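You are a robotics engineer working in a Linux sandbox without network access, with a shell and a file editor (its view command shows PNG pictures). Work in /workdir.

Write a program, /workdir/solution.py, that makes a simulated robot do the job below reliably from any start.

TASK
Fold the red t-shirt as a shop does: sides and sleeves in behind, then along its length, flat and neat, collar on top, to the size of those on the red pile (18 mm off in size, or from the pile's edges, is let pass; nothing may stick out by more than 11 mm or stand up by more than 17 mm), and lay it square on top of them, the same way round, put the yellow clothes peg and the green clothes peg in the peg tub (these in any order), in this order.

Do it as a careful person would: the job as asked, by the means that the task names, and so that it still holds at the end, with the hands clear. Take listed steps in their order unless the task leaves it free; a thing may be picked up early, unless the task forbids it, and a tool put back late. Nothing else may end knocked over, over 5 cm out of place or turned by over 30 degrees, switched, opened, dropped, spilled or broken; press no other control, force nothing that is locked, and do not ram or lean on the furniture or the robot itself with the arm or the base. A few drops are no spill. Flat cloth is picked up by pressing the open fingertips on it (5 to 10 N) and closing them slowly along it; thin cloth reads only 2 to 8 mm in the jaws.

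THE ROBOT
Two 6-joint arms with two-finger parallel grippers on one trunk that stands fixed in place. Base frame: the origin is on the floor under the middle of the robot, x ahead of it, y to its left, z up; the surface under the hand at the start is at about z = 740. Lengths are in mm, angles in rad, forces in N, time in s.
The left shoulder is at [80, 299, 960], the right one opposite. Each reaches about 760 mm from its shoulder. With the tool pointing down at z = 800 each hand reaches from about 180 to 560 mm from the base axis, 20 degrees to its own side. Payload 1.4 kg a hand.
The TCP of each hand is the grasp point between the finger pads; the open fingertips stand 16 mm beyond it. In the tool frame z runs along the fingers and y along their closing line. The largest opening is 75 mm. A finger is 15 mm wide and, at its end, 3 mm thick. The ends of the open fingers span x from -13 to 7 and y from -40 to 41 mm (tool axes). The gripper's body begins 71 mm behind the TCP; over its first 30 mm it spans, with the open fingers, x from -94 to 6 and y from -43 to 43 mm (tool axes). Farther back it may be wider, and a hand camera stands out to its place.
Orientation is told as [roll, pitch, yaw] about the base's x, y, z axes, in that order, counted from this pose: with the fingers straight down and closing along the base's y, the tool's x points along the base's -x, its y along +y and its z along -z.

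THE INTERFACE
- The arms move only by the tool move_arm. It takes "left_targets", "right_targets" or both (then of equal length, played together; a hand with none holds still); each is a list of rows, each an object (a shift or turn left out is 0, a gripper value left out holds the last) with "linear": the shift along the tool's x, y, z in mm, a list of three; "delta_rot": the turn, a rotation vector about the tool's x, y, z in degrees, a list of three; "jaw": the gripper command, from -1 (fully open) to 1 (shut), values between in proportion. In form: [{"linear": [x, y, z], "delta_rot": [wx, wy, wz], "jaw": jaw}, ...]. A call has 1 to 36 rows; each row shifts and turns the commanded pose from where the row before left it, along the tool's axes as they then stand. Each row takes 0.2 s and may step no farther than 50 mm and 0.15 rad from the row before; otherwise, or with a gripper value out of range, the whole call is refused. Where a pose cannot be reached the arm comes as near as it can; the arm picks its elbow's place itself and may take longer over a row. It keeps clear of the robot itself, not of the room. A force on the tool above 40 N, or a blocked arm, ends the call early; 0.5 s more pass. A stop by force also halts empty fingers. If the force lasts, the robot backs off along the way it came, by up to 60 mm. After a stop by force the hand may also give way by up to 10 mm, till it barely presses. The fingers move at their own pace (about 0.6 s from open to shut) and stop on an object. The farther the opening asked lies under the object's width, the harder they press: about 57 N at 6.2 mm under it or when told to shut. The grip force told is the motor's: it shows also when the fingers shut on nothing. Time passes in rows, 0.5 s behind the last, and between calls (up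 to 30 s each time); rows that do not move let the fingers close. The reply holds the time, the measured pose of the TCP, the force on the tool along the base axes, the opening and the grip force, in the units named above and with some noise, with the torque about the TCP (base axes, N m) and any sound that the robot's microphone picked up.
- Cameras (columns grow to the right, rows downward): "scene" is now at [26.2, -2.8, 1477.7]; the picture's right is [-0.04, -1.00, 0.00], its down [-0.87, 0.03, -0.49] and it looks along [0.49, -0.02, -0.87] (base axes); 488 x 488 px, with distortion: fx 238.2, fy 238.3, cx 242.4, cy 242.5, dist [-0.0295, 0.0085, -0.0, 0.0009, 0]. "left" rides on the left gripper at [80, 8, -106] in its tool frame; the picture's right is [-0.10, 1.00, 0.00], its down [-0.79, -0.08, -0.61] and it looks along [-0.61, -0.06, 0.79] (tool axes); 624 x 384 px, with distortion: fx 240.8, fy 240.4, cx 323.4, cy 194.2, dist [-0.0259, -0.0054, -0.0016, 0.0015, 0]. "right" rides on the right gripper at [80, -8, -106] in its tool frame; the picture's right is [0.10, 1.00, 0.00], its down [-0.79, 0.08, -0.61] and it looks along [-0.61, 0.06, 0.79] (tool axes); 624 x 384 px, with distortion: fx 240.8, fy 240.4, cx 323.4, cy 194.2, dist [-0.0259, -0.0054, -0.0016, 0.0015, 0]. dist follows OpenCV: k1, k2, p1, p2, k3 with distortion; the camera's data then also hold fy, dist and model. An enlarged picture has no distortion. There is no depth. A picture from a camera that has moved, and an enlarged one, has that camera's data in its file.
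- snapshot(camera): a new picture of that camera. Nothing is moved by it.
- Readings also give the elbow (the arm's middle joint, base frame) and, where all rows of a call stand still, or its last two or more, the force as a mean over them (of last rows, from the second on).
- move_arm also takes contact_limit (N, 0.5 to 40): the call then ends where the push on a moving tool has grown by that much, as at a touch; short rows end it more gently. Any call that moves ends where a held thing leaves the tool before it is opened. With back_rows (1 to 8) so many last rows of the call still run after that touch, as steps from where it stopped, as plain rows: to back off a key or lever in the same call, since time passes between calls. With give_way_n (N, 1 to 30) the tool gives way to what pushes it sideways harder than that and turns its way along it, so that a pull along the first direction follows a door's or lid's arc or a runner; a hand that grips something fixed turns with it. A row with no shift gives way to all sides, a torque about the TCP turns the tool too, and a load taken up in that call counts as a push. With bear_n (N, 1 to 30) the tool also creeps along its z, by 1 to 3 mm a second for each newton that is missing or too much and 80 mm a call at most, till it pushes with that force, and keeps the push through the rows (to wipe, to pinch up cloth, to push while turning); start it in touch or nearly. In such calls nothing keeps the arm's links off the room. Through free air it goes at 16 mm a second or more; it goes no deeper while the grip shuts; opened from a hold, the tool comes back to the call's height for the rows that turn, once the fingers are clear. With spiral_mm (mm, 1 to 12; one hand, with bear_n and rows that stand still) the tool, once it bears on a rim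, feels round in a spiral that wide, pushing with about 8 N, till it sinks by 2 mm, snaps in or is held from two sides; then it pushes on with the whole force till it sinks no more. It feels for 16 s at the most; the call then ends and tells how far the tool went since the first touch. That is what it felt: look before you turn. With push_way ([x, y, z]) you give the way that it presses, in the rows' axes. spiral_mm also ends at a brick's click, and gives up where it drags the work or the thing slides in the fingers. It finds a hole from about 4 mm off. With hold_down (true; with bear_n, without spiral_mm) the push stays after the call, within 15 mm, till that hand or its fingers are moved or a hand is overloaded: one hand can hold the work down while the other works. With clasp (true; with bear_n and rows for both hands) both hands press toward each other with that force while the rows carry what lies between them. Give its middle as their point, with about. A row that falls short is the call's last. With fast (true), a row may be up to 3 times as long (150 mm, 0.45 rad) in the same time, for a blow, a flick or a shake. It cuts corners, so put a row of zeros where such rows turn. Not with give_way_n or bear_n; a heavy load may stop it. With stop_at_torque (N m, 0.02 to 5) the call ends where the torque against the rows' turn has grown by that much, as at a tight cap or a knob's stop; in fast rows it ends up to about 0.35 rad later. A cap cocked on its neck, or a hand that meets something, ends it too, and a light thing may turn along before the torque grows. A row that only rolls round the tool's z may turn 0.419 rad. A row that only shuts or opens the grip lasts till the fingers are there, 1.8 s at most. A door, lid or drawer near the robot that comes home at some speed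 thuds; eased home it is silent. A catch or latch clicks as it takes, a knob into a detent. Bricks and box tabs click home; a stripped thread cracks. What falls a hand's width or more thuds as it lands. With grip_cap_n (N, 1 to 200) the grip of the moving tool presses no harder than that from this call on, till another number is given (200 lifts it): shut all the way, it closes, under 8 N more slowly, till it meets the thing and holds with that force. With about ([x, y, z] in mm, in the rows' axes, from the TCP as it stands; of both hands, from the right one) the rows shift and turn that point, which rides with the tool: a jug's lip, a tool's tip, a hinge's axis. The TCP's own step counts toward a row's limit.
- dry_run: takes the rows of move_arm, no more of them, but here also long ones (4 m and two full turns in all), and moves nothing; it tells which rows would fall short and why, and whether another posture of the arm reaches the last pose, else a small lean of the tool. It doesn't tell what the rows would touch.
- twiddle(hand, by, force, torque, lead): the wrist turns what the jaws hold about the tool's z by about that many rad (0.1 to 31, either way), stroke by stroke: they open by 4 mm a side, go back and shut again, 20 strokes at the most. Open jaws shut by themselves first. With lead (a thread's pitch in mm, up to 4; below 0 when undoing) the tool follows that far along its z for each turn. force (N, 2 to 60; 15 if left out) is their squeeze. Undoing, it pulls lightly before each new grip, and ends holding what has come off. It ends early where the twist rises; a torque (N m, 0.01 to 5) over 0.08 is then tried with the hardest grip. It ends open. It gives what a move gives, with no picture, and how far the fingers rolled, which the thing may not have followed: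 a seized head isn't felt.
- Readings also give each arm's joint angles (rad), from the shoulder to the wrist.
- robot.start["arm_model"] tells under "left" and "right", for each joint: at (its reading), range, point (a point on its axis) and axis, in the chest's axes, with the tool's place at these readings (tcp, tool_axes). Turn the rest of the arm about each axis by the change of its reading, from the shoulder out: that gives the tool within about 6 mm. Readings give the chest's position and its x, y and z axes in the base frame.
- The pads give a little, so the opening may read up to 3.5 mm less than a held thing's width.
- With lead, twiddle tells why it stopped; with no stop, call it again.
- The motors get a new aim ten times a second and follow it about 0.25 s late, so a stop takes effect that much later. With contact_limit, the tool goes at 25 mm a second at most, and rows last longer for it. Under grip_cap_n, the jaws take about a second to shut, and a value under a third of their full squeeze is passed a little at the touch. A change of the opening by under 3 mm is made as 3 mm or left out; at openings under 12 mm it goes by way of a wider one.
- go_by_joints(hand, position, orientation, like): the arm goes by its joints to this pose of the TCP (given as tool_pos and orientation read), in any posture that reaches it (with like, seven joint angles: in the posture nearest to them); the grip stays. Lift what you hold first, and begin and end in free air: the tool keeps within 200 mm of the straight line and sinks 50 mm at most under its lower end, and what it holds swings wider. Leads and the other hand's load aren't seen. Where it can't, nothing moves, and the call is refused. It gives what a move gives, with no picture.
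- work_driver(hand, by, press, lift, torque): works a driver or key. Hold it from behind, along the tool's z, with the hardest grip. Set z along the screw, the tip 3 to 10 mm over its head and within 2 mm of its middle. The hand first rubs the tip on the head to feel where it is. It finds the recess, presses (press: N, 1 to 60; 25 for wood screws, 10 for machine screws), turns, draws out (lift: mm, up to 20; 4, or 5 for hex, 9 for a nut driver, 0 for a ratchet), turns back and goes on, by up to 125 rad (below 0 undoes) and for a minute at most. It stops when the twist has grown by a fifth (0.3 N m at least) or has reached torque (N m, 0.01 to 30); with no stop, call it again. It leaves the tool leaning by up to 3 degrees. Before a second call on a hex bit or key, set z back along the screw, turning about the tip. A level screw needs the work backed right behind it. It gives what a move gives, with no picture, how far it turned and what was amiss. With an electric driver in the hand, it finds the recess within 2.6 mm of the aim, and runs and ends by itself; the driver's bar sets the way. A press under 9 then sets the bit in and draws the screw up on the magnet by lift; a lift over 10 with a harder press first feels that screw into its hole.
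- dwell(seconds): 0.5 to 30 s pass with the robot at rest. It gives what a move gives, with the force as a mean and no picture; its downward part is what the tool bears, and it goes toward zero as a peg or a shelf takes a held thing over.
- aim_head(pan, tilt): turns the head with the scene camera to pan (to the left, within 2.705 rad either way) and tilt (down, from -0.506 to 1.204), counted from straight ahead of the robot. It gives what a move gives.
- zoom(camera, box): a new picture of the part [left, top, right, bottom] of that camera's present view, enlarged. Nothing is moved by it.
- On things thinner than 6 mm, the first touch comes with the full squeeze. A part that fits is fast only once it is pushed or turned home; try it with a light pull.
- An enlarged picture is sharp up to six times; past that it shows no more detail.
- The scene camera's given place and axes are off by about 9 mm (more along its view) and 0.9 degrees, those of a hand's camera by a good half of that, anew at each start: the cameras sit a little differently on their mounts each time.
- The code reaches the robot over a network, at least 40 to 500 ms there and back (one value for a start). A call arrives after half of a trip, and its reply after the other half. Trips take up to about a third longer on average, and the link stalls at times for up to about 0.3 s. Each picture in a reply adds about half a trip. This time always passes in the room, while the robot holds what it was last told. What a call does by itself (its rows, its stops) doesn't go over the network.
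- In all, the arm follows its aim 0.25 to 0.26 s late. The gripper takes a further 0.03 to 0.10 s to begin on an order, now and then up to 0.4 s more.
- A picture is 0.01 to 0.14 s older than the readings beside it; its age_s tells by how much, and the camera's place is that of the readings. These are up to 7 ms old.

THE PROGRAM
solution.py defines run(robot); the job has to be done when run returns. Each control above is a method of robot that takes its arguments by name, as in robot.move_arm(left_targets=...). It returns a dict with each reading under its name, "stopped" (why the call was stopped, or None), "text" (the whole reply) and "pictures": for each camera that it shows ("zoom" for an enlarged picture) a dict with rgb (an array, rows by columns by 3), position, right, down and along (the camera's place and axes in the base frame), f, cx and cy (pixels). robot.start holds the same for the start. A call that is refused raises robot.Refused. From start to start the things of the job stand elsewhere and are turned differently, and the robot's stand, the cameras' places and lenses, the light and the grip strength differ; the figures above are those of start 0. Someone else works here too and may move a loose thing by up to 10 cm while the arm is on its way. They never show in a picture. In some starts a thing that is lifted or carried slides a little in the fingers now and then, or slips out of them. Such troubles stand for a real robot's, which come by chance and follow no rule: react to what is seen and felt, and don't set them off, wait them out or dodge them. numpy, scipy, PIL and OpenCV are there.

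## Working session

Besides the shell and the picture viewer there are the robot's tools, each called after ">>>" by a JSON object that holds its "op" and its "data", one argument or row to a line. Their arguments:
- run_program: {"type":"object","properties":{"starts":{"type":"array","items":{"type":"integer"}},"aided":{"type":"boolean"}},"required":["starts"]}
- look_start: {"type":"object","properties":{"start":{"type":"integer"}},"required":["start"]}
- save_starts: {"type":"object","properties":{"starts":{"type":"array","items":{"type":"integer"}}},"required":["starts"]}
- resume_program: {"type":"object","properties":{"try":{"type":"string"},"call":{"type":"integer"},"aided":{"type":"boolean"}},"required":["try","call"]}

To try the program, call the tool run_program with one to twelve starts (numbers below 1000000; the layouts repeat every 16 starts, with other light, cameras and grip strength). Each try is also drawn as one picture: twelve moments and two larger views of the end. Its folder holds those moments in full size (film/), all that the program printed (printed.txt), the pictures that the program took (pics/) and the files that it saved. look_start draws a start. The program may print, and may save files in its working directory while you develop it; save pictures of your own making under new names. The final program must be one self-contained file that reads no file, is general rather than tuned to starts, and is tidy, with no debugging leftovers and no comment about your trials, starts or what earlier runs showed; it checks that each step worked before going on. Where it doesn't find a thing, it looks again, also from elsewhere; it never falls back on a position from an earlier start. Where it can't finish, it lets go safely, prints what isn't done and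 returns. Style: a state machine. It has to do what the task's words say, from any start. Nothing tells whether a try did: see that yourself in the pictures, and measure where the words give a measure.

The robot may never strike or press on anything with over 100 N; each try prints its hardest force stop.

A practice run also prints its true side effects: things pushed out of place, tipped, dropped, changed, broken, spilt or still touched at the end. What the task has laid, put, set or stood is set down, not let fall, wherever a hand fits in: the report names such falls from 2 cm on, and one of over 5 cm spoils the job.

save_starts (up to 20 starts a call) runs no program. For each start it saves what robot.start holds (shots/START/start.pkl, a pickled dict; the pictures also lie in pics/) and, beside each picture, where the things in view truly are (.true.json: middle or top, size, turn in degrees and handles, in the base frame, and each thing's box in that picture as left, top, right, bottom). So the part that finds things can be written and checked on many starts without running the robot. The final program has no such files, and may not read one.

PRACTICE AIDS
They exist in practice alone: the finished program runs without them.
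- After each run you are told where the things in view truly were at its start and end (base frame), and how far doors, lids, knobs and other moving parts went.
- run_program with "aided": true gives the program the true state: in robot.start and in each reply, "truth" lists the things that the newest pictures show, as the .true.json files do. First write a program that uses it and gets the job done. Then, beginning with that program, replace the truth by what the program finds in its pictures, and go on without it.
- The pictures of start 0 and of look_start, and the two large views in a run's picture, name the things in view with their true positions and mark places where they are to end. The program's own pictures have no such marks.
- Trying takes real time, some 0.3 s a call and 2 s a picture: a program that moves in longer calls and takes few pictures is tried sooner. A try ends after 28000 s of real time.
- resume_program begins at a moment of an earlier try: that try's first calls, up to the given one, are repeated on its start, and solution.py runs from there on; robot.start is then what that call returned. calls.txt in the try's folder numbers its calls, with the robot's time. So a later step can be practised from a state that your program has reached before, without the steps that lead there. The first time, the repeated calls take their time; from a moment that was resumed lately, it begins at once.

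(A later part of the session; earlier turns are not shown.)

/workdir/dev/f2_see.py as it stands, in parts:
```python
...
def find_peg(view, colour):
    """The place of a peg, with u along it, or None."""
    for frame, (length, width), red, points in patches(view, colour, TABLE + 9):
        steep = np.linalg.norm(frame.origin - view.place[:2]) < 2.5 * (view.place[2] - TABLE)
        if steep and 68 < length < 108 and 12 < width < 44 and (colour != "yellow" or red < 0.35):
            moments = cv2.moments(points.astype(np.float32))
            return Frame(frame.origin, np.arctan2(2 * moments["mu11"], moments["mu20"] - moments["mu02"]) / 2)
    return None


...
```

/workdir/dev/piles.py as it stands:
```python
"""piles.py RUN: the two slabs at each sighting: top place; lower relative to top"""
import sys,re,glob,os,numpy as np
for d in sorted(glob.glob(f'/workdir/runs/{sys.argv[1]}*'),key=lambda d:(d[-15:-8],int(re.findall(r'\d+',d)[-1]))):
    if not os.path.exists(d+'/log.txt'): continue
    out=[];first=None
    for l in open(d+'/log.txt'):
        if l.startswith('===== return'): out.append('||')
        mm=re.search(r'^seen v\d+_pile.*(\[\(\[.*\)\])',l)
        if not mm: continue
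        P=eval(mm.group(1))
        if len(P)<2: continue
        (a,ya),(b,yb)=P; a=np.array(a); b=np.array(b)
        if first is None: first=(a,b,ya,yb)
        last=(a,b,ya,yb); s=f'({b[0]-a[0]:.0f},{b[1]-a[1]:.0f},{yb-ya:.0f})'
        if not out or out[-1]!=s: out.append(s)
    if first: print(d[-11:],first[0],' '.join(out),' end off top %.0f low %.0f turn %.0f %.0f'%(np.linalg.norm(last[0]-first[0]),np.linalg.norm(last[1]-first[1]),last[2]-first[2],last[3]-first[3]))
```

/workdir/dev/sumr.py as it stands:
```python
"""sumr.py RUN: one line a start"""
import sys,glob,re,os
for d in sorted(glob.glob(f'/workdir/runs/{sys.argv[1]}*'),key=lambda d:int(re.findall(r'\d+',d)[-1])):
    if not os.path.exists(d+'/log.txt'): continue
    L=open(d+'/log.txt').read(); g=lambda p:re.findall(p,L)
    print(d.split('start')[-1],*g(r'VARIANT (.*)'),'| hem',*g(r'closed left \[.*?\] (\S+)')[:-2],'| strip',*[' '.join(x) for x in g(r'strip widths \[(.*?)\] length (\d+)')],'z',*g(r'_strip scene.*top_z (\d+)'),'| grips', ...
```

```bash
cd /workdir; sed -n 325,400p dev/f1_core.py; cat dev/o_var.py dev/o_base.py dev/mk.py
```

```text
    def take(self, reply):
        for arm in self.arms.values():
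            arm.read(reply)
        return reply

    def wait(self, seconds):
        return self.take(self.robot.dwell(seconds=seconds))

    def send(self, tracks, widths=None, **options):
        """Commands joint tracks of equal length as rows, with an opening for each row if given."""
        poses = {s: [self.arms[s].command] + [self.arms[s].chain(q)[:2] for q in tracks[s]] for s in tracks}
        rows, reached = {s: [] for s in tracks}, {s: [] for s in tracks}
        for i in range(len(next(iter(tracks.values())))):
            strides = [stride(poses[s][i], poses[s][i + 1]) for s in tracks]
            parts = int(max(max(length / 49, angle / 0.147) for length, angle in strides)) + 1
            for s in tracks:
                before = poses[s][i]
                for k in range(1, parts + 1):
                    after = blend(poses[s][i], poses[s][i + 1], k / parts)
                    row = step_row(before, after)
                    if widths and s in widths:
                        row["jaw"] = jaw(widths[s][i])
                    rows[s].append(row)
                    reached[s].append(after)
                    before = after
        total = len(next(iter(rows.values())))
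        for first in range(0, total, 36):
            targets = {s + "_targets": rows[s][first:first + 36] for s in tracks}
            verdict = self.robot.dry_run(**targets)["text"]
            if "fall short" in verdict:
                if not first:
                    raise Barred(verdict)
                for s in tracks:
                    self.arms[s].aim = self.arms[s].joints
                raise Trouble(verdict)
            reply = self.take(self.robot.move_arm(**targets, **options))
            for s in tracks:
                self.arms[s].command = reached[s][min(first + 36, total) - 1]
                if widths and s in widths:
                    self.arms[s].opening = widths[s][-1]
            if reply["stopped"] or "out of reach" in reply["text"]:
                for s in tracks:
                    self.arms[s].rest()
                raise Trouble(reply["stopped"] or "a hand could not go all the way")
        return reply

    def run(self, tracks, widths=None, settle=True, **options):
        """Runs joint tracks, each joint commanded ahead by its friction for as long as it turns."""
        commands = {}
        for side, track in tracks.items():
            arm = self.arms[side]
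            steps = np.diff([arm.joints] + list(track), axis=0)
            commands[side] = [q + arm.friction(q) * np.clip(step / 0.003, -1, 1) for q, step in zip(track, steps)]
            commands[side] += [commands[side][-1], track[-1]] if settle else [track[-1]]
        reply = self.send(commands, {s: list(w) + [w[-1]] * 2 for s, w in (widths or {}).items()}, **options)
        for side, track in tracks.items():
            self.arms[side].aim = track[-1]
        return reply

    def follow(self, paths, widths=None, yield_by=1.8, **options):
        """Takes the fingertips through poses, one a row. Where a pose is out of reach, the attitude gives."""
        tracks = {s: [self.arms[s].reach(pose, yield_by) for pose in paths[s]] for s in paths}
        return self.run(tracks, widths, **options)

    def glide(self, goals, step=25.0, widths=None, **options):
        """Straight lines to poses."""
        starts = {side: self.arms[side].goal() for side in goals}
        strides = [stride(starts[side], goals[side]) for side in goals]
        count = int(max(max(length / step, angle / 0.09) for length, angle in strides)) + 1
        paths = {s: [blend(starts[s], goals[s], (i + 1) / count) for i in range(count)] for s in goals}
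        return self.follow(paths, {s: [w] * count for s, w in (widths or {}).items()}, **options)

    def travel(self, goals, widths=None, **options):
        """Goes through free air by the joints, arching where the hand would dip on the way."""
        ends, count = {}, 1

ORDER = [4, 5, 9, 8, 12, 2, 0, 1, 3, 6, 13, 15, 7, 10, 11, 14]
def setup(job):
    k = ORDER.index(job.lay) if job.lay in ORDER else 0
    v = dict(DIPS=[(28, 28), (28, 0)][k % 2], RETURN_FORCE=13.0, FETCH_FORCE=13.0)
    globals().update(v)
    log('VARIANT', job.lay, *v.values())
def top(job, name):
    t = job.body.robot.seen.get('red t-shirt'); log('TOP', name, t and t['top_z'])
    P = job.body.robot.piles.get(True)
    if t and P:
        F = Frame(P['centre'], np.radians(P['yaw'] + 90)); f = lambda p: np.r_[F.local(np.array(p)), p[2]].round().astype(int).tolist()
        log('REL', name, 'centre', f(t['centre']), 'corners', [f(p) for p in t['corners']], 'own', [f(p) for p in t['own_corners']])
def side(job, name):
    try:
        yaw = job.pile.angle - np.pi / 2
        job.body.travel({'left': (at(job.pile.world([0, 190]), 850), attitude(yaw + 0.15, 1.15))})
        save_view(name, job.eyes.hand_view('left'))
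    except Barred as e: log('side barred', e)
_check = Job.check_shirt
def check_shirt(job):
    try: _check(job)
    finally:
        top(job, 'laid'); side(job, 'side1'); job.park(['left'])
Job.check_shirt = check_shirt
def after(job, state):
    if state == 'return_pile':
        v = job.eyes.look_at('right', at(job.pile.origin, 790), 260); save_view('close', v); top(job, 'end')


# ================================================================ DEV
import pickle, time, base64, zlib, traceback
np.set_printoptions(precision=1, suppress=True, linewidth=200)
LOGF = open('log.txt', 'a'); JOB = []; COUNT = [0]
def log(*a):
    print(*a, file=LOGF, flush=True)
class Spy:
    def __init__(self, robot):
        self._r = robot; self.start = robot.start; self.Refused = robot.Refused; self.n = 0; self.t = robot.start.get('time_s', 0); self.seen = {}; self.piles = {}; self.note(robot.start.get('truth'))
    def note(self, truth):
        for t in truth or []:
            old = self.seen.get(t['name'])
            if old and 'peg' in t['name'] and 'centre' in t and np.linalg.norm(np.subtract(old['centre'], t['centre'])) > 4: log('      moved', t['name'], old['centre'], t['centre'], t.get('yaw'), t.get('tilt'))
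            self.seen[t['name']] = t
            if 'folded' in t['name']: self.piles[t['centre'][2] > 760] = t
    def __getattr__(self, name):
        f = getattr(self._r, name)
        def g(**k):
            r = f(**k); self.n += 1
            if name == 'dry_run' and 'every row' in r['text']: return r
            rows = max([len(v) for kk, v in k.items() if kk.endswith('targets')] + [0])
            opts = {kk: v for kk, v in k.items() if not kk.endswith('targets')}
            t = r.get('time_s', self.t); self.t = t
            extra = [l for l in r['text'].split('\n') if not l.startswith(('left_', 'right_', 'left joints', 'right joints', 'chest', 'head', 'time_s', 'truth'))]
            st = ''
            if 'left_width' in r and name in ('move_arm', 'dwell', 'go_by_joints'):
                st = ' '.join(f"{s[0]}:w{r[s+'_width']} F{r[s+'_wrist_force']}" for s in SIDES if s + '_targets' in k or name != 'move_arm')
            log(f"  #{self.n} t={t} {name} {rows or ''} {opts or ''} {st} {r['stopped'] or ''} {' | '.join(extra)[:300] if name not in ('snapshot','zoom') else ''}")
            self.note(r.get('truth'))
            return r
        return g
def save_view(name, v):
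    cv2.imwrite(name + '.jpg', v.rgb[:, :, ::-1], [cv2.IMWRITE_JPEG_QUALITY, 93]); pickle.dump(vars(v), open(name + '.pkl', 'wb'))
def err(body, *sides):
    for side in sides:
        a = body.arms[side]; p, R = a.pose(); g, G = a.goal()
        log(f"{side} at {p} err {p-g} w {a.width} tool z {R[:,2]*100}")
def true_frame(job, t, turn=0):
    T0 = job.true0; S = getattr(job, 'shirt0', None) or job.shirt or T0
    return S.place(T0.relate(Frame(t['centre'], np.radians(t['yaw'] + turn))))
def seen(name, view, found):
    job = JOB[0]; R = job.body.robot; COUNT[0] += 1; tag = f"v{COUNT[0]:02d}_{name.replace(' ', '_').replace(chr(39), '')}"; save_view(tag, view); s = ''
    t = R.piles.get(True) if name == 'pile' else R.seen.get({'tub': 'peg tub'}.get(name, name.replace(' peg', ' clothes peg')))
    if t and found is not None and 'yaw' in t and job.true0:
        e = true_frame(job, t, 90 * (name == 'pile')).relate(found); s = f"ERR {e.origin} {np.degrees(wrap(2 * e.angle) / 2):.1f}"
    if name in ('strip', 'load') and 'red t-shirt' in R.seen and job.true0:
        t = R.seen['red t-shirt']; F = found if name == 'strip' else job.pile; f = lambda p: np.r_[F.local(job.shirt0.world(job.true0.local(np.array(p)))), p[2]].round().astype(int).tolist()
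        s = f"top_z {t['top_z']} neck {f(t['neck']) if t.get('neck') else None} own {[f(p) for p in t.get('own_corners', [])]}"
    if name == 'pile': s += ' ' + str([(p['centre'][:2], p['yaw']) for k, p in sorted(R.piles.items(), reverse=True)])
    log('seen', tag, 'scene' if view.place[2] > 1400 else 'hand', found if not isinstance(found, Frame) else f"{found.origin} {np.degrees(found.angle):.1f}", s)
def shot(job, name, hands=(), box=((190, 90), (700, 90), (190, -400), (700, -400))):
    save_view(name, job.eyes.close_up(np.array(box), 20))
    for s in hands: save_view(name + s, job.eyes.hand_view(s))
    t = job.body.robot.seen.get('red t-shirt')
    if t: log(name, 'truth', 'top', t['top_z'], 'neck', t.get('neck'), 'own', np.array(t.get('own_corners', 0)).astype(int).tolist())
def pack(v):
    if isinstance(v, Outline): return None
    if isinstance(v, (Frame, Strip, Hold, SideFold)): return ('@' + type(v).__name__, {k: pack(x) for k, x in vars(v).items() if k != 'body'})
    return {k: pack(x) for k, x in v.items()} if isinstance(v, dict) else v
def unpack(v, body):
    if isinstance(v, tuple) and len(v) == 2 and isinstance(v[0], str) and v[0][0] == '@':
        o = object.__new__(globals()[v[0][1:]]); vars(o).update(unpack(v[1], body))
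        if v[0] in ('@Hold', '@SideFold'): o.body = body
        return o
    return {k: unpack(x, body) for k, x in v.items()} if isinstance(v, dict) else v
def mark(job, name):
    state = dict(arms={s: dict(vars(a)) for s, a in job.body.arms.items()}, eyes=(job.eyes.shift, job.eyes.spin), n=job.body.robot.n,
                 job=pack({k: v for k, v in vars(job).items() if k not in ('body', 'eyes', 'left', 'right')}))
    pickle.dump(state, open('state_' + name + '.pkl', 'wb')); log('=====', name, job.body.robot.n, job.body.robot.t, 'wall', int(time.time()) % 100000)
HEMS = [(197,-104),(188,-188),(248,-257),(234,-245),(234,-295),(264,-282),(184,-245),(200,-200),(234,-95),(194,-100),(184,-245),(234,-245),(284,-195),(234,-245),(192,-98),(256,-90)]
def layout_of(robot):
    T = {t['name']: t for t in robot.start.get('truth') or []}
    if not T: return -1
    C = np.array(T['red t-shirt']['own_corners'])[:2, :2].mean(0)
    c = [i for i, h in enumerate(HEMS) if np.linalg.norm(C - h) < 3]
    if set(c) == {9, 14}: return min(c, key=lambda i: np.linalg.norm(C - HEMS[i]))
    if len(c) > 1:
        g = T['green clothes peg']['centre'][0] if 'green clothes peg' in T else 0
        c = [{342: 3, 269: 11, 379: 13, 281: 6, 301: 10}[min((342, 269, 379, 281, 301), key=lambda v: abs(v - g))]]
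    return c[0] if c else -1
def run(robot):
    robot = Spy(robot); job = Job(robot); JOB[:] = [job]; state, failures = 'calibrate', 0; job.true0 = None; job.lay = -1
    if robot.start['time_s'] < 1:
        t = robot.seen.get('red t-shirt'); job.lay = layout_of(robot)
        if t: hem = np.array(t['own_corners'])[:2, :2].mean(0); job.true0 = Frame(hem, bearing(np.array(t['neck'][:2]) - hem))
    else:
        saved = min(SAVED, key=lambda s: sum(np.abs(s['arms'][h]['joints'] - np.array(robot.start[h + '_joint angles'])[JOINTS]).sum() for h in SIDES))
        for h in SIDES: vars(job.body.arms[h]).update(saved['arms'][h])
        job.eyes.shift, job.eyes.spin = saved['eyes']; robot.n = saved['n']; vars(job).update(unpack(saved['job'], job.body)); state = saved['step']; job.eyes.scene()
    setup(job)
    while state:
        tries, following, fallback = STATES[state]
        try:
            mark(job, state); getattr(job, state)()
            if state == 'calibrate': job.shirt0 = job.shirt
            after(job, state)
            state, failures = following, 0
        except (Trouble, robot.Refused) as trouble:
            print(f"{state}: {str(trouble)[:150]}"); log('TROUBLE', state, trouble); log(traceback.format_exc()[-600:]); save_view('trouble_' + state, job.eyes.scene())
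            job.let_go()
            state, failures = (state, failures + 1) if failures + 1 < tries else (fallback, 0)
    mark(job, 'end'); job.let_go()
    print('t', robot.t, 'undone', list(job.undone))
def after(job, state): pass
def hook(*a): pass
"""mk.py [OVERLAY [RUN STEP]...] : solution.py from the parts; without an overlay the final form"""
import sys,glob,pickle,base64,zlib,os,re
D='/workdir/dev/'
text=''.join(open(D+p+'.py').read() for p in ('f1_core','f2_see','f3_hands','f4_job'))
if len(sys.argv)<2:
    text=''.join(l for l in text.splitlines(True) if not l.rstrip().endswith('# DEV'))
else:
    S=[]
    for run,step in zip(sys.argv[2::2],sys.argv[3::2]):
        out=[]
        for d in sorted(glob.glob(f'/workdir/runs/{run}*'),key=lambda d:int(re.findall(r'\d+',d)[-1])):
            f=f'{d}/state_{step}.pkl'
            if not os.path.exists(f): continue
            s=pickle.load(open(f,'rb')); s['step']=step
            moves=[int(l.split()[0]) for l in open(d+'/calls.txt') if l.split()[-1] in('move_arm','dwell','aim_head') and int(l.split()[0])<=s['n']]
            s['n']=moves[-1]; S.append(s); out.append(f"{os.path.basename(d)}:{s['n']}")
        print(step,*out)
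    text+=open(D+'o_base.py').read()+f"\nSAVED = pickle.loads(zlib.decompress(base64.b64decode({base64.b64encode(zlib.compress(pickle.dumps(S)))!r})))\n"+open(D+sys.argv[1]+'.py').read()
open('/workdir/solution.py','w').write(text)
```

```bash
cd /workdir; sed -n 396,425p dev/f1_core.py; sed -i 's/68 < length < 108/58 < length < 108/' dev/f2_see.py; python3 dev/mk.py o_var; cd dev; timeout 500 python3 t_fake.py 0 4 2>&1 | tail -8
```

```text
        return self.follow(paths, {s: [w] * count for s, w in (widths or {}).items()}, **options)

    def travel(self, goals, widths=None, **options):
        """Goes through free air by the joints, arching where the hand would dip on the way."""
        ends, count = {}, 1
        for side, goal in goals.items():
            arm = self.arms[side]
            ends[side] = arm.reach(goal, 1.0)
            length, angle = stride(arm.goal(), goal)
            count = max(count, int(max(length / 38, angle / 0.11, np.abs(ends[side] - arm.aim).max() / 0.12)) + 1)
        tracks = {}
        for side, goal in goals.items():
            arm, tracks[side] = self.arms[side], []
            floor = min(arm.goal()[0][2], goal[0][2])
            for i in range(1, count + 1):
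                q = arm.aim + (ends[side] - arm.aim) * i / count
                point, tool = arm.pose(q)
                raised = arm.solve((at(point, floor), tool), 1.0) if point[2] < floor - 3 else None
                tracks[side].append(q if raised is None else raised)
        return self.run(tracks, {s: [w] * count for s, w in (widths or {}).items()}, **options)

    def grip(self, sides, opening, **options):
        """Sets the opening of some hands and leaves the arms as they are."""
        for side in sides:
            self.arms[side].opening = opening
        return self.take(self.robot.move_arm(**{s + "_targets": [{"jaw": jaw(opening)}] for s in sides}, **options))


def step_row(before, after):
    return {"linear": (before[1].T @ (after[0] - before[0])).tolist(),
0
t 166.09999999999948 undone []
4
t 173.49999999999915 undone []
```

>>> {"op": "run_program", "data": {
  "starts": [84,69,73,72,76,82,80,81,83,70,77,79],
  "aided": true
}}

```text
start 84: the program ran to its end; ended at 294 s after 248 calls; force stops 0; side effects: none; picture: runs/034_start84/film.png
truly, at the start (base frame, mm): red t-shirt middle [494.0, -295.0, 742.0], its own corners (two of the hem, then the upper outer ends) [[234.0, -113.0, 742.0], [234.0, -477.0, 743.0], [621.0, -569.0, 743.0], [621.0, -21.0, 743.0]], the middle of its top edge [718.0, -295.0, 742.0], 100% lying open; yellow clothes peg middle [322.0, 144.0, 748.0], turned -77.0 degrees; tub top [485.0, 90.0, 744.0], turned -90.0 degrees; green clothes peg middle [310.0, 54.0, 748.0], turned -146.0 degrees; peg tub middle [485.0, 90.0, 760.0], turned -90.0 degrees
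truly, at the end (base frame, mm): red t-shirt middle [363.0, -707.0, 794.0], its own corners (two of the hem, then the upper outer ends) [[473.0, -663.0, 784.0], [463.0, -727.0, 791.0], [441.0, -728.0, 802.0], [408.0, -674.0, 789.0]], the middle of its top edge [471.0, -678.0, 783.0], 28% lying open; yellow clothes peg middle [470.0, 89.0, 752.0], turned -89.0 degrees; tub top [489.0, 90.0, 744.0], turned -90.0 degrees; green clothes peg middle [502.0, 92.0, 752.0], turned 92.0 degrees; folded red t-shirt middle [372.0, -685.0, 771.0], turned -86.0 degrees; folded red t-shirt middle [368.0, -694.0, 750.0], turned -89.0 degrees; peg tub middle [489.0, 90.0, 760.0], turned -90.0 degrees
t 294.0 undone []

start 69: the program ran to its end; ended at 343 s after 272 calls; force stops 0; side effects: none; picture: runs/034_start69/film.png
truly, at the start (base frame, mm): red t-shirt middle [524.0, -289.0, 742.0], its own corners (two of the hem, then the upper outer ends) [[270.0, -99.0, 742.0], [259.0, -464.0, 743.0], [642.0, -567.0, 743.0], [659.0, -19.0, 742.0]], the middle of its top edge [748.0, -296.0, 742.0], 100% lying open; yellow clothes peg middle [337.0, 168.0, 748.0], turned -113.0 degrees; tub top [535.0, 90.0, 744.0], turned -90.0 degrees; green clothes peg middle [391.0, 12.0, 748.0], turned 108.0 degrees; peg tub middle [535.0, 90.0, 760.0], turned -90.0 degrees
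truly, at the end (base frame, mm): red t-shirt middle [452.0, -666.0, 793.0], its own corners (two of the hem, then the upper outer ends) [[587.0, -616.0, 789.0], [529.0, -751.0, 792.0], [508.0, -682.0, 791.0], [492.0, -687.0, 796.0]], the middle of its top edge [576.0, -676.0, 783.0], 31% lying open; yellow clothes peg middle [511.0, 88.0, 752.0], turned -87.0 degrees; tub top [531.0, 89.0, 744.0], turned -90.0 degrees; green clothes peg middle [542.0, 88.0, 752.0], turned -93.0 degrees; folded red t-shirt middle [462.0, -674.0, 771.0], turned -106.0 degrees; folded red t-shirt middle [458.0, -684.0, 750.0], turned -109.0 degrees; peg tub middle [531.0, 89.0, 760.0], turned -90.0 degrees
check_shirt: the shirt does not lie square on the pile
t 343.1 undone ['shirt']

start 73: the program ran to its end; ended at 298 s after 245 calls; force stops 0; side effects: yellow clothes peg was let fall 2 cm into its place; picture: runs/034_start73/film.png
truly, at the start (base frame, mm): red t-shirt middle [454.0, -89.0, 742.0], its own corners (two of the hem, then the upper outer ends) [[186.0, 82.0, 742.0], [203.0, -283.0, 743.0], [593.0, -357.0, 742.0], [568.0, 191.0, 742.0]], the middle of its top edge [678.0, -79.0, 742.0], 100% lying open; yellow clothes peg middle [219.0, 344.0, 748.0], turned -113.0 degrees; tub top [435.0, 290.0, 744.0], turned -90.0 degrees; green clothes peg middle [264.0, 244.0, 748.0], turned 26.0 degrees; peg tub middle [435.0, 290.0, 760.0], turned -90.0 degrees
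truly, at the end (base frame, mm): red t-shirt middle [357.0, -464.0, 794.0], its own corners (two of the hem, then the upper outer ends) [[450.0, -409.0, 785.0], [453.0, -453.0, 798.0], [397.0, -402.0, 792.0], [405.0, -502.0, 806.0]], the middle of its top edge [474.0, -455.0, 783.0], 26% lying open; yellow clothes peg middle [425.0, 280.0, 752.0], turned -91.0 degrees; tub top [449.0, 285.0, 744.0], turned -89.0 degrees; green clothes peg middle [462.0, 282.0, 752.0], turned 90.0 degrees; folded red t-shirt middle [362.0, -457.0, 771.0], turned -79.0 degrees; folded red t-shirt middle [364.0, -460.0, 750.0], turned -82.0 degrees; peg tub middle [449.0, 285.0, 760.0], turned -89.0 degrees
t 297.5 undone []

start 72: the program ran to its end; ended at 271 s after 243 calls; force stops 0; side effects: none; picture: runs/034_start72/film.png
truly, at the start (base frame, mm): red t-shirt middle [494.0, -95.0, 742.0], its own corners (two of the hem, then the upper outer ends) [[234.0, 87.0, 742.0], [234.0, -277.0, 743.0], [621.0, -370.0, 743.0], [621.0, 179.0, 743.0]], the middle of its top edge [718.0, -95.0, 742.0], 100% lying open; yellow clothes peg middle [362.0, 314.0, 748.0], turned 3.0 degrees; tub top [485.0, 290.0, 744.0], turned -90.0 degrees; green clothes peg middle [265.0, 125.0, 748.0], turned 168.0 degrees; peg tub middle [485.0, 290.0, 760.0], turned -90.0 degrees; folded red t-shirt middle [361.0, -420.0, 771.0], turned -88.0 degrees; folded red t-shirt middle [359.0, -427.0, 750.0], turned -91.0 degrees
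truly, at the end (base frame, mm): red t-shirt middle [364.0, -408.0, 795.0], its own corners (two of the hem, then the upper outer ends) [[469.0, -391.0, 790.0], [467.0, -433.0, 792.0], [406.0, -362.0, 798.0], [402.0, -460.0, 797.0]], the middle of its top edge [479.0, -407.0, 783.0], 26% lying open; yellow clothes peg middle [471.0, 290.0, 752.0], turned -89.0 degrees; tub top [490.0, 290.0, 744.0], turned -90.0 degrees; green clothes peg middle [502.0, 289.0, 752.0], turned 91.0 degrees; folded red t-shirt middle [365.0, -412.0, 771.0], turned -88.0 degrees; folded red t-shirt middle [363.0, -421.0, 750.0], turned -91.0 degrees; peg tub middle [490.0, 290.0, 760.0], turned -90.0 degrees
t 271.4 undone []

start 76: the program ran to its end; ended at 365 s after 299 calls; force stops 0; side effects: none; picture: runs/034_start76/film.png
truly, at the start (base frame, mm): red t-shirt middle [544.0, -195.0, 742.0], its own corners (two of the hem, then the upper outer ends) [[284.0, -13.0, 742.0], [284.0, -377.0, 743.0], [671.0, -470.0, 743.0], [671.0, 79.0, 743.0]], the middle of its top edge [768.0, -195.0, 742.0], 100% lying open; yellow clothes peg middle [299.0, 234.0, 748.0], turned 112.0 degrees; tub top [486.0, 226.0, 744.0], turned 57.0 degrees; green clothes peg middle [440.0, 34.0, 748.0], turned 178.0 degrees; peg tub middle [486.0, 226.0, 760.0], turned 57.0 degrees
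truly, at the end (base frame, mm): red t-shirt middle [592.0, -585.0, 793.0], its own corners (two of the hem, then the upper outer ends) [[702.0, -589.0, 791.0], [689.0, -659.0, 789.0], [646.0, -566.0, 798.0], [631.0, -629.0, 804.0]], the middle of its top edge [714.0, -591.0, 790.0], 28% lying open; yellow clothes peg middle [468.0, 236.0, 752.0], turned -125.0 degrees; tub top [486.0, 226.0, 744.0], turned 57.0 degrees; green clothes peg middle [493.0, 212.0, 752.0], turned -125.0 degrees; peg tub middle [486.0, 226.0, 760.0], turned 57.0 degrees; folded red t-shirt middle [597.0, -597.0, 771.0], turned -99.0 degrees; folded red t-shirt middle [593.0, -611.0, 750.0], turned -102.0 degrees
put_pegs: the green peg is not in the fingers
t 364.6 undone []

start 82: the program ran to its end; ended at 427 s after 289 calls; force stops 0; side effects: none; picture: runs/034_start82/film.png
truly, at the start (base frame, mm): red t-shirt middle [507.0, -250.0, 742.0], its own corners (two of the hem, then the upper outer ends) [[242.0, -75.0, 742.0], [253.0, -439.0, 743.0], [641.0, -521.0, 742.0], [626.0, 28.0, 742.0]], the middle of its top edge [731.0, -244.0, 742.0], 100% lying open; yellow clothes peg middle [382.0, 193.0, 748.0], turned 110.0 degrees; tub top [485.0, 140.0, 744.0], turned -90.0 degrees; green clothes peg middle [364.0, -13.0, 748.0], turned -179.0 degrees; peg tub middle [485.0, 140.0, 760.0], turned -90.0 degrees
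truly, at the end (base frame, mm): red t-shirt middle [449.0, -670.0, 795.0], its own corners (two of the hem, then the upper outer ends) [[537.0, -652.0, 791.0], [559.0, -683.0, 795.0], [482.0, -604.0, 793.0], [483.0, -722.0, 799.0]], the middle of its top edge [560.0, -666.0, 793.0], 25% lying open; yellow clothes peg middle [464.0, 139.0, 752.0], turned 91.0 degrees; tub top [483.0, 141.0, 744.0], turned -89.0 degrees; green clothes peg middle [498.0, 140.0, 752.0], turned 92.0 degrees; peg tub middle [483.0, 141.0, 760.0], turned -89.0 degrees; folded red t-shirt middle [459.0, -674.0, 771.0], turned -89.0 degrees; folded red t-shirt middle [457.0, -683.0, 750.0], turned -91.0 degrees
return_pile: stopped in row 3 (right hand): the arm was blocked; the commanded pose is now the measured one
t 426.6 undone []

start 80: the program ran to its end; ended at 306 s after 243 calls; force stops 0; side effects: none; picture: runs/034_start80/film.png
truly, at the start (base frame, mm): red t-shirt middle [457.0, -104.0, 742.0], its own corners (two of the hem, then the upper outer ends) [[197.0, 78.0, 742.0], [197.0, -286.0, 743.0], [584.0, -378.0, 742.0], [584.0, 170.0, 742.0]], the middle of its top edge [681.0, -104.0, 742.0], 100% lying open; yellow clothes peg middle [304.0, 363.0, 748.0], turned 162.0 degrees; tub top [435.0, 290.0, 744.0], turned -90.0 degrees; green clothes peg middle [339.0, 225.0, 748.0], turned -67.0 degrees; peg tub middle [435.0, 290.0, 760.0], turned -90.0 degrees
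truly, at the end (base frame, mm): red t-shirt middle [364.0, -507.0, 796.0], its own corners (two of the hem, then the upper outer ends) [[478.0, -474.0, 783.0], [471.0, -498.0, 787.0], [419.0, -542.0, 791.0], [397.0, -565.0, 804.0]], the middle of its top edge [485.0, -530.0, 795.0], 24% lying open; yellow clothes peg middle [406.0, 287.0, 752.0], turned 88.0 degrees; tub top [429.0, 291.0, 744.0], turned -90.0 degrees; green clothes peg middle [444.0, 290.0, 752.0], turned -87.0 degrees; folded red t-shirt middle [367.0, -507.0, 771.0], turned -90.0 degrees; folded red t-shirt middle [365.0, -518.0, 750.0], turned -93.0 degrees; peg tub middle [429.0, 291.0, 760.0], turned -90.0 degrees
t 305.5 undone []

start 81: the program ran to its end; ended at 315 s after 236 calls; force stops 0; side effects: none; picture: runs/034_start81/film.png
truly, at the start (base frame, mm): red t-shirt middle [448.0, -185.0, 742.0], its own corners (two of the hem, then the upper outer ends) [[186.0, -6.0, 742.0], [191.0, -371.0, 743.0], [579.0, -457.0, 742.0], [571.0, 91.0, 742.0]], the middle of its top edge [672.0, -182.0, 742.0], 100% lying open; yellow clothes peg middle [345.0, 145.0, 748.0], turned -109.0 degrees; tub top [435.0, 190.0, 744.0], turned -90.0 degrees; green clothes peg middle [238.0, 128.0, 748.0], turned 124.0 degrees; peg tub middle [435.0, 190.0, 760.0], turned -90.0 degrees
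truly, at the end (base frame, mm): red t-shirt middle [355.0, -592.0, 794.0], its own corners (two of the hem, then the upper outer ends) [[460.0, -545.0, 783.0], [458.0, -624.0, 792.0], [403.0, -577.0, 788.0], [383.0, -620.0, 805.0]], the middle of its top edge [471.0, -571.0, 783.0], 28% lying open; yellow clothes peg middle [416.0, 196.0, 752.0], turned -90.0 degrees; tub top [436.0, 190.0, 744.0], turned -90.0 degrees; green clothes peg middle [448.0, 188.0, 752.0], turned 89.0 degrees; folded red t-shirt middle [364.0, -592.0, 771.0], turned -85.0 degrees; folded red t-shirt middle [366.0, -597.0, 750.0], turned -88.0 degrees; peg tub middle [436.0, 190.0, 760.0], turned -90.0 degrees
t 315.1 undone []

start 83: the program ran to its end; ended at 327 s after 249 calls; force stops 0; side effects: none; picture: runs/034_start83/film.png
truly, at the start (base frame, mm): red t-shirt middle [494.0, -245.0, 742.0], its own corners (two of the hem, then the upper outer ends) [[234.0, -63.0, 742.0], [234.0, -427.0, 743.0], [621.0, -520.0, 743.0], [621.0, 29.0, 743.0]], the middle of its top edge [718.0, -245.0, 742.0], 100% lying open; yellow clothes peg middle [335.0, 137.0, 748.0], turned -81.0 degrees; tub top [485.0, 140.0, 744.0], turned -90.0 degrees; green clothes peg middle [342.0, 43.0, 748.0], turned -178.0 degrees; peg tub middle [485.0, 140.0, 760.0], turned -90.0 degrees
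truly, at the end (base frame, mm): red t-shirt middle [403.0, -648.0, 795.0], its own corners (two of the hem, then the upper outer ends) [[516.0, -602.0, 788.0], [498.0, -692.0, 786.0], [463.0, -636.0, 787.0], [459.0, -680.0, 811.0]], the middle of its top edge [524.0, -650.0, 783.0], 27% lying open; yellow clothes peg middle [468.0, 143.0, 752.0], turned -92.0 degrees; tub top [485.0, 140.0, 744.0], turned -90.0 degrees; green clothes peg middle [501.0, 141.0, 752.0], turned 91.0 degrees; folded red t-shirt middle [413.0, -650.0, 771.0], turned -89.0 degrees; peg tub middle [485.0, 140.0, 760.0], turned -90.0 degrees; folded red t-shirt middle [410.0, -661.0, 750.0], turned -92.0 degrees
t 326.8 undone []

start 70: the program ran to its end; ended at 302 s after 256 calls; force stops 0; side effects: none; picture: runs/034_start70/film.png
truly, at the start (base frame, mm): red t-shirt middle [444.0, -245.0, 742.0], its own corners (two of the hem, then the upper outer ends) [[184.0, -63.0, 742.0], [184.0, -427.0, 743.0], [571.0, -520.0, 743.0], [571.0, 29.0, 743.0]], the middle of its top edge [668.0, -245.0, 742.0], 100% lying open; yellow clothes peg middle [217.0, 217.0, 748.0], turned -1.0 degrees; tub top [435.0, 140.0, 744.0], turned -90.0 degrees; green clothes peg middle [281.0, 74.0, 748.0], turned 4.0 degrees; peg tub middle [435.0, 140.0, 760.0], turned -90.0 degrees
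truly, at the end (base frame, mm): red t-shirt middle [426.0, -672.0, 793.0], its own corners (two of the hem, then the upper outer ends) [[564.0, -588.0, 787.0], [547.0, -711.0, 788.0], [483.0, -665.0, 794.0], [454.0, -705.0, 795.0]], the middle of its top edge [537.0, -664.0, 787.0], 29% lying open; yellow clothes peg middle [416.0, 137.0, 752.0], turned -93.0 degrees; tub top [438.0, 138.0, 744.0], turned -93.0 degrees; green clothes peg middle [450.0, 140.0, 752.0], turned -93.0 degrees; peg tub middle [438.0, 138.0, 760.0], turned -93.0 degrees; folded red t-shirt middle [436.0, -677.0, 771.0], turned -88.0 degrees; folded red t-shirt middle [434.0, -688.0, 750.0], turned -91.0 degrees
t 302.2 undone []

start 77: the program ran to its end; ended at 311 s after 265 calls; force stops 0; side effects: none; picture: runs/034_start77/film.png
truly, at the start (base frame, mm): red t-shirt middle [494.0, -245.0, 742.0], its own corners (two of the hem, then the upper outer ends) [[234.0, -63.0, 742.0], [234.0, -427.0, 743.0], [621.0, -520.0, 743.0], [621.0, 29.0, 743.0]], the middle of its top edge [718.0, -245.0, 742.0], 100% lying open; yellow clothes peg middle [330.0, 168.0, 748.0], turned -107.0 degrees; tub top [485.0, 140.0, 744.0], turned -90.0 degrees; green clothes peg middle [379.0, 36.0, 748.0], turned -4.0 degrees; peg tub middle [485.0, 140.0, 760.0], turned -90.0 degrees
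truly, at the end (base frame, mm): red t-shirt middle [396.0, -575.0, 795.0], its own corners (two of the hem, then the upper outer ends) [[519.0, -553.0, 789.0], [506.0, -626.0, 790.0], [453.0, -581.0, 800.0], [411.0, -639.0, 805.0]], the middle of its top edge [504.0, -599.0, 787.0], 25% lying open; yellow clothes peg middle [463.0, 146.0, 752.0], turned -92.0 degrees; tub top [483.0, 140.0, 744.0], turned -90.0 degrees; green clothes peg middle [497.0, 139.0, 752.0], turned -92.0 degrees; folded red t-shirt middle [403.0, -569.0, 771.0], turned -97.0 degrees; folded red t-shirt middle [401.0, -584.0, 750.0], turned -100.0 degrees; peg tub middle [483.0, 140.0, 760.0], turned -90.0 degrees
t 310.4 undone []

start 79: the program ran to its end; ended at 31 s after 30 calls; force stops 0; side effects: fridge freezer door is still touched; picture: runs/034_start79/film.png
truly, at the start (base frame, mm): red t-shirt middle [515.0, -94.0, 742.0], its own corners (two of the hem, then the upper outer ends) [[259.0, 93.0, 742.0], [252.0, -272.0, 743.0], [637.0, -371.0, 742.0], [647.0, 178.0, 742.0]], the middle of its top edge [739.0, -98.0, 742.0], 100% lying open; yellow clothes peg middle [366.0, 388.0, 748.0], turned -112.0 degrees; tub top [485.0, 290.0, 744.0], turned -90.0 degrees; green clothes peg middle [297.0, 273.0, 748.0], turned 60.0 degrees; peg tub middle [485.0, 290.0, 760.0], turned -90.0 degrees
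truly, at the end (base frame, mm): red t-shirt middle [515.0, -94.0, 742.0], its own corners (two of the hem, then the upper outer ends) [[259.0, 93.0, 742.0], [252.0, -272.0, 743.0], [637.0, -371.0, 742.0], [647.0, 178.0, 742.0]], the middle of its top edge [739.0, -98.0, 742.0], 100% lying open; yellow clothes peg middle [366.0, 388.0, 748.0], turned -112.0 degrees; tub top [485.0, 290.0, 744.0], turned -90.0 degrees; green clothes peg middle [297.0, 273.0, 748.0], turned 60.0 degrees; folded red t-shirt middle [383.0, -491.0, 771.0], turned -86.0 degrees; folded red t-shirt middle [384.0, -497.0, 750.0], turned -89.0 degrees
calibrate: stopped in row 5 (left hand): the arm was blocked (forearm on something outside); the commanded pose is now the measured one
calibrate: stopped in row 4 (left hand): the arm was blocked; the commanded pose is now the measured one
t 31.0 undone ['shirt', 'green', 'yellow']
```

```bash
cd /workdir; python3 dev/sumr.py 034; python3 dev/piles.py 034; cat runs/034_start79/log.txt | cut -c1-260 | tail -45
```

```text
69 5 (28, 0) 13.0 13.0 | hem 1.5 3.2 | strip 219.3 224.5 484 z 770 | grips 6.0, 6.5 6.5, 6.8 | top 817 l817 e818 | check_shirt the shirt does not lie squar
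70 6 (28, 0) 13.0 13.0 | hem 4.4 | strip 206.  219.3 502 z 765 | grips 7.4, 5.2 6.7, 6.7 | top 820 l820 e820 |
72 8 (28, 0) 13.0 13.0 | hem 3.1 | strip 200.4 195.4 486 z 764 | grips 7.5, 6.5 6.8, 6.8 | top 817 l817 e818 |
73 9 (28, 28) 13.0 13.0 | hem 3.7 | strip 195.5 193.8 484 z 761 | grips 7.0, 8.0 6.6, 7.0 | top 815 l815 e819 |
76 12 (28, 28) 13.0 13.0 | hem 3.1 | strip 203.5 210.3 484 z 763 | grips 6.5, 7.8 6.5, 8.5 | top 822 l822 e821 | put_pegs the green peg is not in the fin
77 13 (28, 28) 13.0 13.0 | hem 5.4 | strip 205.4 177.3 493 z 766 | grips 6.5, 7.7 7.5, 6.6 | top 822 l822 e828 |
79 15 (28, 0) 13.0 13.0 | hem | strip z | grips | top | calibrate stopped in row 5 (left hand):  calibrate stopped in row 4 (left hand): 
80 0 (28, 28) 13.0 13.0 | hem 4.2 | strip 200.  180.7 492 z 767 | grips 6.7, 6.1 6.3, 6.5 | top 820 l820 e826 |
81 1 (28, 0) 13.0 13.0 | hem 2.8 | strip 212.5 208.5 488 z 768 | grips 8.0, 6.4 6.7, 6.6 | top 818 l818 e816 |
82 2 (28, 0) 13.0 13.0 | hem 5.3 | strip 195.9 190.3 490 z 761 | grips 6.6, 6.6 6.6, 7.0 | top 820 l820 e819 | return_pile stopped in row 3 (right hand
83 3 (28, 28) 13.0 13.0 | hem 4.4 | strip 204.6 199.3 487 z 766 | grips 6.6, 8.3 6.8, 7.1 | top 823 l823 e820 |
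84 4 (28, 28) 13.0 13.0 | hem 3.7 | strip 203.7 228.3 494 z 768 | grips 5.8, 5.3 6.9, 9.0 | top 821 l821 e818 |
034_start69 [ 457. -684.] (-5,-5,-3) (-1,-8,-3) || (-4,-10,-3)  end off top 11 low 8 turn 4 4
034_start70 [ 436. -666.] (-2,-8,-2) (1,-10,-3) || (-2,-11,-3)  end off top 11 low 14 turn 1 0
034_start72 [ 361. -420.] (-2,-7,-3) (2,-6,-2) || (-2,-9,-3)  end off top 9 low 7 turn 0 0
034_start73 [ 362. -474.] (3,-1,-3) (0,-8,-3) || (2,-3,-3)  end off top 17 low 15 turn -2 -2
034_start76 [ 593. -609.] (-4,-13,-2) (-2,-9,-3) || (-4,-14,-3)  end off top 13 low 12 turn 3 2
034_start77 [ 397. -600.] (-4,-14,-2) (2,-7,-2) || (-2,-15,-3)  end off top 32 low 31 turn 3 2
034_start80 [ 363. -525.] (-3,-9,-2) (3,-7,-2) || (-2,-11,-3)  end off top 18 low 17 turn 1 0
034_start81 [ 358. -585.] (2,-5,-3) (-1,-8,-3) || (2,-5,-3)  end off top 9 low 9 turn 0 0
034_start82 [ 455. -680.] (-2,-9,-3) (2,-5,-3) || (-2,-8,-2) || (-2,-9,-2)  end off top 7 low 7 turn 1 2
034_start83 [ 403. -647.] (-2,-8,-2) (2,-9,-2) || (-3,-11,-3)  end off top 10 low 11 turn 0 -1
034_start84 [ 370. -723.] (-3,-10,-3) (0,-7,-3) (-1,-8,-3) || (-4,-9,-3)  end off top 38 low 39 turn 6 6
VARIANT 15 (28, 0) 13.0 13.0
===== calibrate 0 0.0 wall 5521
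  #2 t=2.0 move_arm 18  l:w74.9 F[-0.5, 1.8, 0.2] r:w74.9 F[-4.5, 1.2, -0.7] stopped in row 5 (left hand): the arm was blocked (forearm on something outside); the commanded pose is now the measured one the left forearm leant on something, up to 33 N | hardest 
TROUBLE calibrate stopped in row 5 (left hand): the arm was blocked (forearm on something outside); the commanded pose is now the measured one
5, in travel
    return self.run(tracks, {s: [w] * count for s, w in (widths or {}).items()}, **options)
           ~~~~~~~~^^^^^^^^^^^^^^^^^^^^^^^^^^^^^^^^^^^^^^^^^^^^^^^^^^^^^^^^^^^^^^^^^^^^^^^^
  File "solution.py", line 380, in run
    reply = self.send(commands, {s: list(w) + [w[-1]] * 2 for s, w in (widths or {}).items()}, **options)
  File "solution.py", line 369, in send
    raise Trouble(reply["stopped"] or "a hand could not go all the way")
<run_path>.Trouble: stopped in row 5 (left hand): the arm was blocked (forearm on something outside); the commanded pose is now the measured one

  #3 t=2.0 snapshot  {'camera': 'scene'}   
  #4 t=4.0 dwell  {'seconds': 0.6} l:w74.9 F[-0.8, 2.1, 0.5] r:w74.9 F[-2.9, -2.1, -1.6]  hardest press of base, trunk or arm so far: 31 N | stops so far: 1
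  #5 t=5.4 move_arm 1 {'grip_cap_n': 200} l:w45.1 F[-0.7, 0.9, 0.4] r:w45.1 F[-3.0, -1.7, -0.8]  hardest press of base, trunk or arm so far: 31 N | stops so far: 1
  #7 t=7.1 move_arm 3  l:w45.1 F[-2.2, 0.4, 0.2] r:w45.1 F[-2.3, -1.1, -0.2]  the left forearm leant on something, up to 4 N | hardest press of base, trunk or arm so far: 31 N | stops so far: 1
  #9 t=8.9 move_arm 14  l:w45.1 F[-0.8, 0.5, -1.0] stopped in row 4 (left hand): the arm was blocked (forearm on something outside); the commanded pose is now the measured one the left forearm leant on something, up to 27 N | hardest press of base, trunk or ar
  #11 t=13.1 move_arm 15  r:w45.1 F[-1.9, 0.7, -0.8]  the left forearm leant on something, up to 5 N | hardest press of base, trunk or arm so far: 31 N | stops so far: 2
===== calibrate 11 13.1 wall 5546
  #13 t=14.9 move_arm 14  l:w45.1 F[-0.2, 2.2, 0.6] r:w45.1 F[-0.4, -0.1, -0.4] stopped in row 4 (left hand): the arm was blocked; the commanded pose is now the measured one the left forearm leant on something, up to 34 N | hardest press of base, trunk or arm 
TROUBLE calibrate stopped in row 4 (left hand): the arm was blocked; the commanded pose is now the measured one
^
  File "solution.py", line 415, in travel
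    return self.run(tracks, {s: [w] * count for s, w in (widths or {}).items()}, **options)
           ~~~~~~~~^^^^^^^^^^^^^^^^^^^^^^^^^^^^^^^^^^^^^^^^^^^^^^^^^^^^^^^^^^^^^^^^^^^^^^^^
  File "solution.py", line 380, in run
    reply = self.send(commands, {s: list(w) + [w[-1]] * 2 for s, w in (widths or {}).items()}, **options)
  File "solution.py", line 369, in send
    raise Trouble(reply["stopped"] or "a hand could not go all the way")
<run_path>.Trouble: stopped in row 4 (left hand): the arm was blocked; the commanded pose is now the measured one

  #14 t=14.9 snapshot  {'camera': 'scene'}   
  #15 t=16.8 dwell  {'seconds': 0.6} l:w45.1 F[-1.2, 1.7, 0.3] r:w45.1 F[0.4, -1.0, 0.1]  hardest press of base, trunk or arm so far: 34 N | stops so far: 3
  #16 t=17.9 move_arm 1 {'grip_cap_n': 200} l:w45.1 F[-1.6, 1.2, 0.5] r:w45.1 F[0.9, -0.8, -0.2]  hardest press of base, trunk or arm so far: 34 N | stops so far: 3
  #18 t=19.6 move_arm 3  l:w45.1 F[-1.0, 2.0, 0.2] r:w45.1 F[-0.3, 0.2, -0.3]  hardest press of base, trunk or arm so far: 34 N | stops so far: 3
  #20 t=21.4 move_arm 14  l:w45.1 F[-0.9, 0.4, -0.4] stopped in row 4 (left hand): the arm was blocked (forearm on something outside); the commanded pose is now the measured one the left forearm leant on something, up to 32 N | hardest press of base, trunk or 
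  #22 t=23.1 move_arm 3  r:w45.1 F[-0.6, -0.4, -0.4]  hardest press of base, trunk or arm so far: 34 N | stops so far: 4
===== end 22 23.1 wall 5567
  #23 t=24.5 dwell  {'seconds': 0.6} l:w45.1 F[-1.5, 0.4, 1.0] r:w45.1 F[-0.6, 0.6, -0.7]  hardest press of base, trunk or arm so far: 34 N | stops so far: 4
  #24 t=25.5 move_arm 1 {'grip_cap_n': 200} l:w45.1 F[-0.4, 1.2, -0.4] r:w45.1 F[-1.6, 0.6, -0.9]  hardest press of base, trunk or arm so far: 34 N | stops so far: 4
  #26 t=27.2 move_arm 3  l:w45.1 F[-0.7, 2.2, 0.6] r:w45.1 F[0.2, -0.2, -0.5]  hardest press of base, trunk or arm so far: 34 N | stops so far: 4
  #28 t=29.2 move_arm 14  l:w45.1 F[-0.1, 1.2, 0.7] stopped in row 4 (left hand): the arm was blocked (forearm on something outside); the commanded pose is now the measured one the left forearm leant on something, up to 38 N | hardest press of base, trunk or a
  #30 t=31.0 move_arm 3  r:w45.1 F[-1.1, 0.6, 0.2]  hardest press of base, trunk or arm so far: 34 N | stops so far: 5
```

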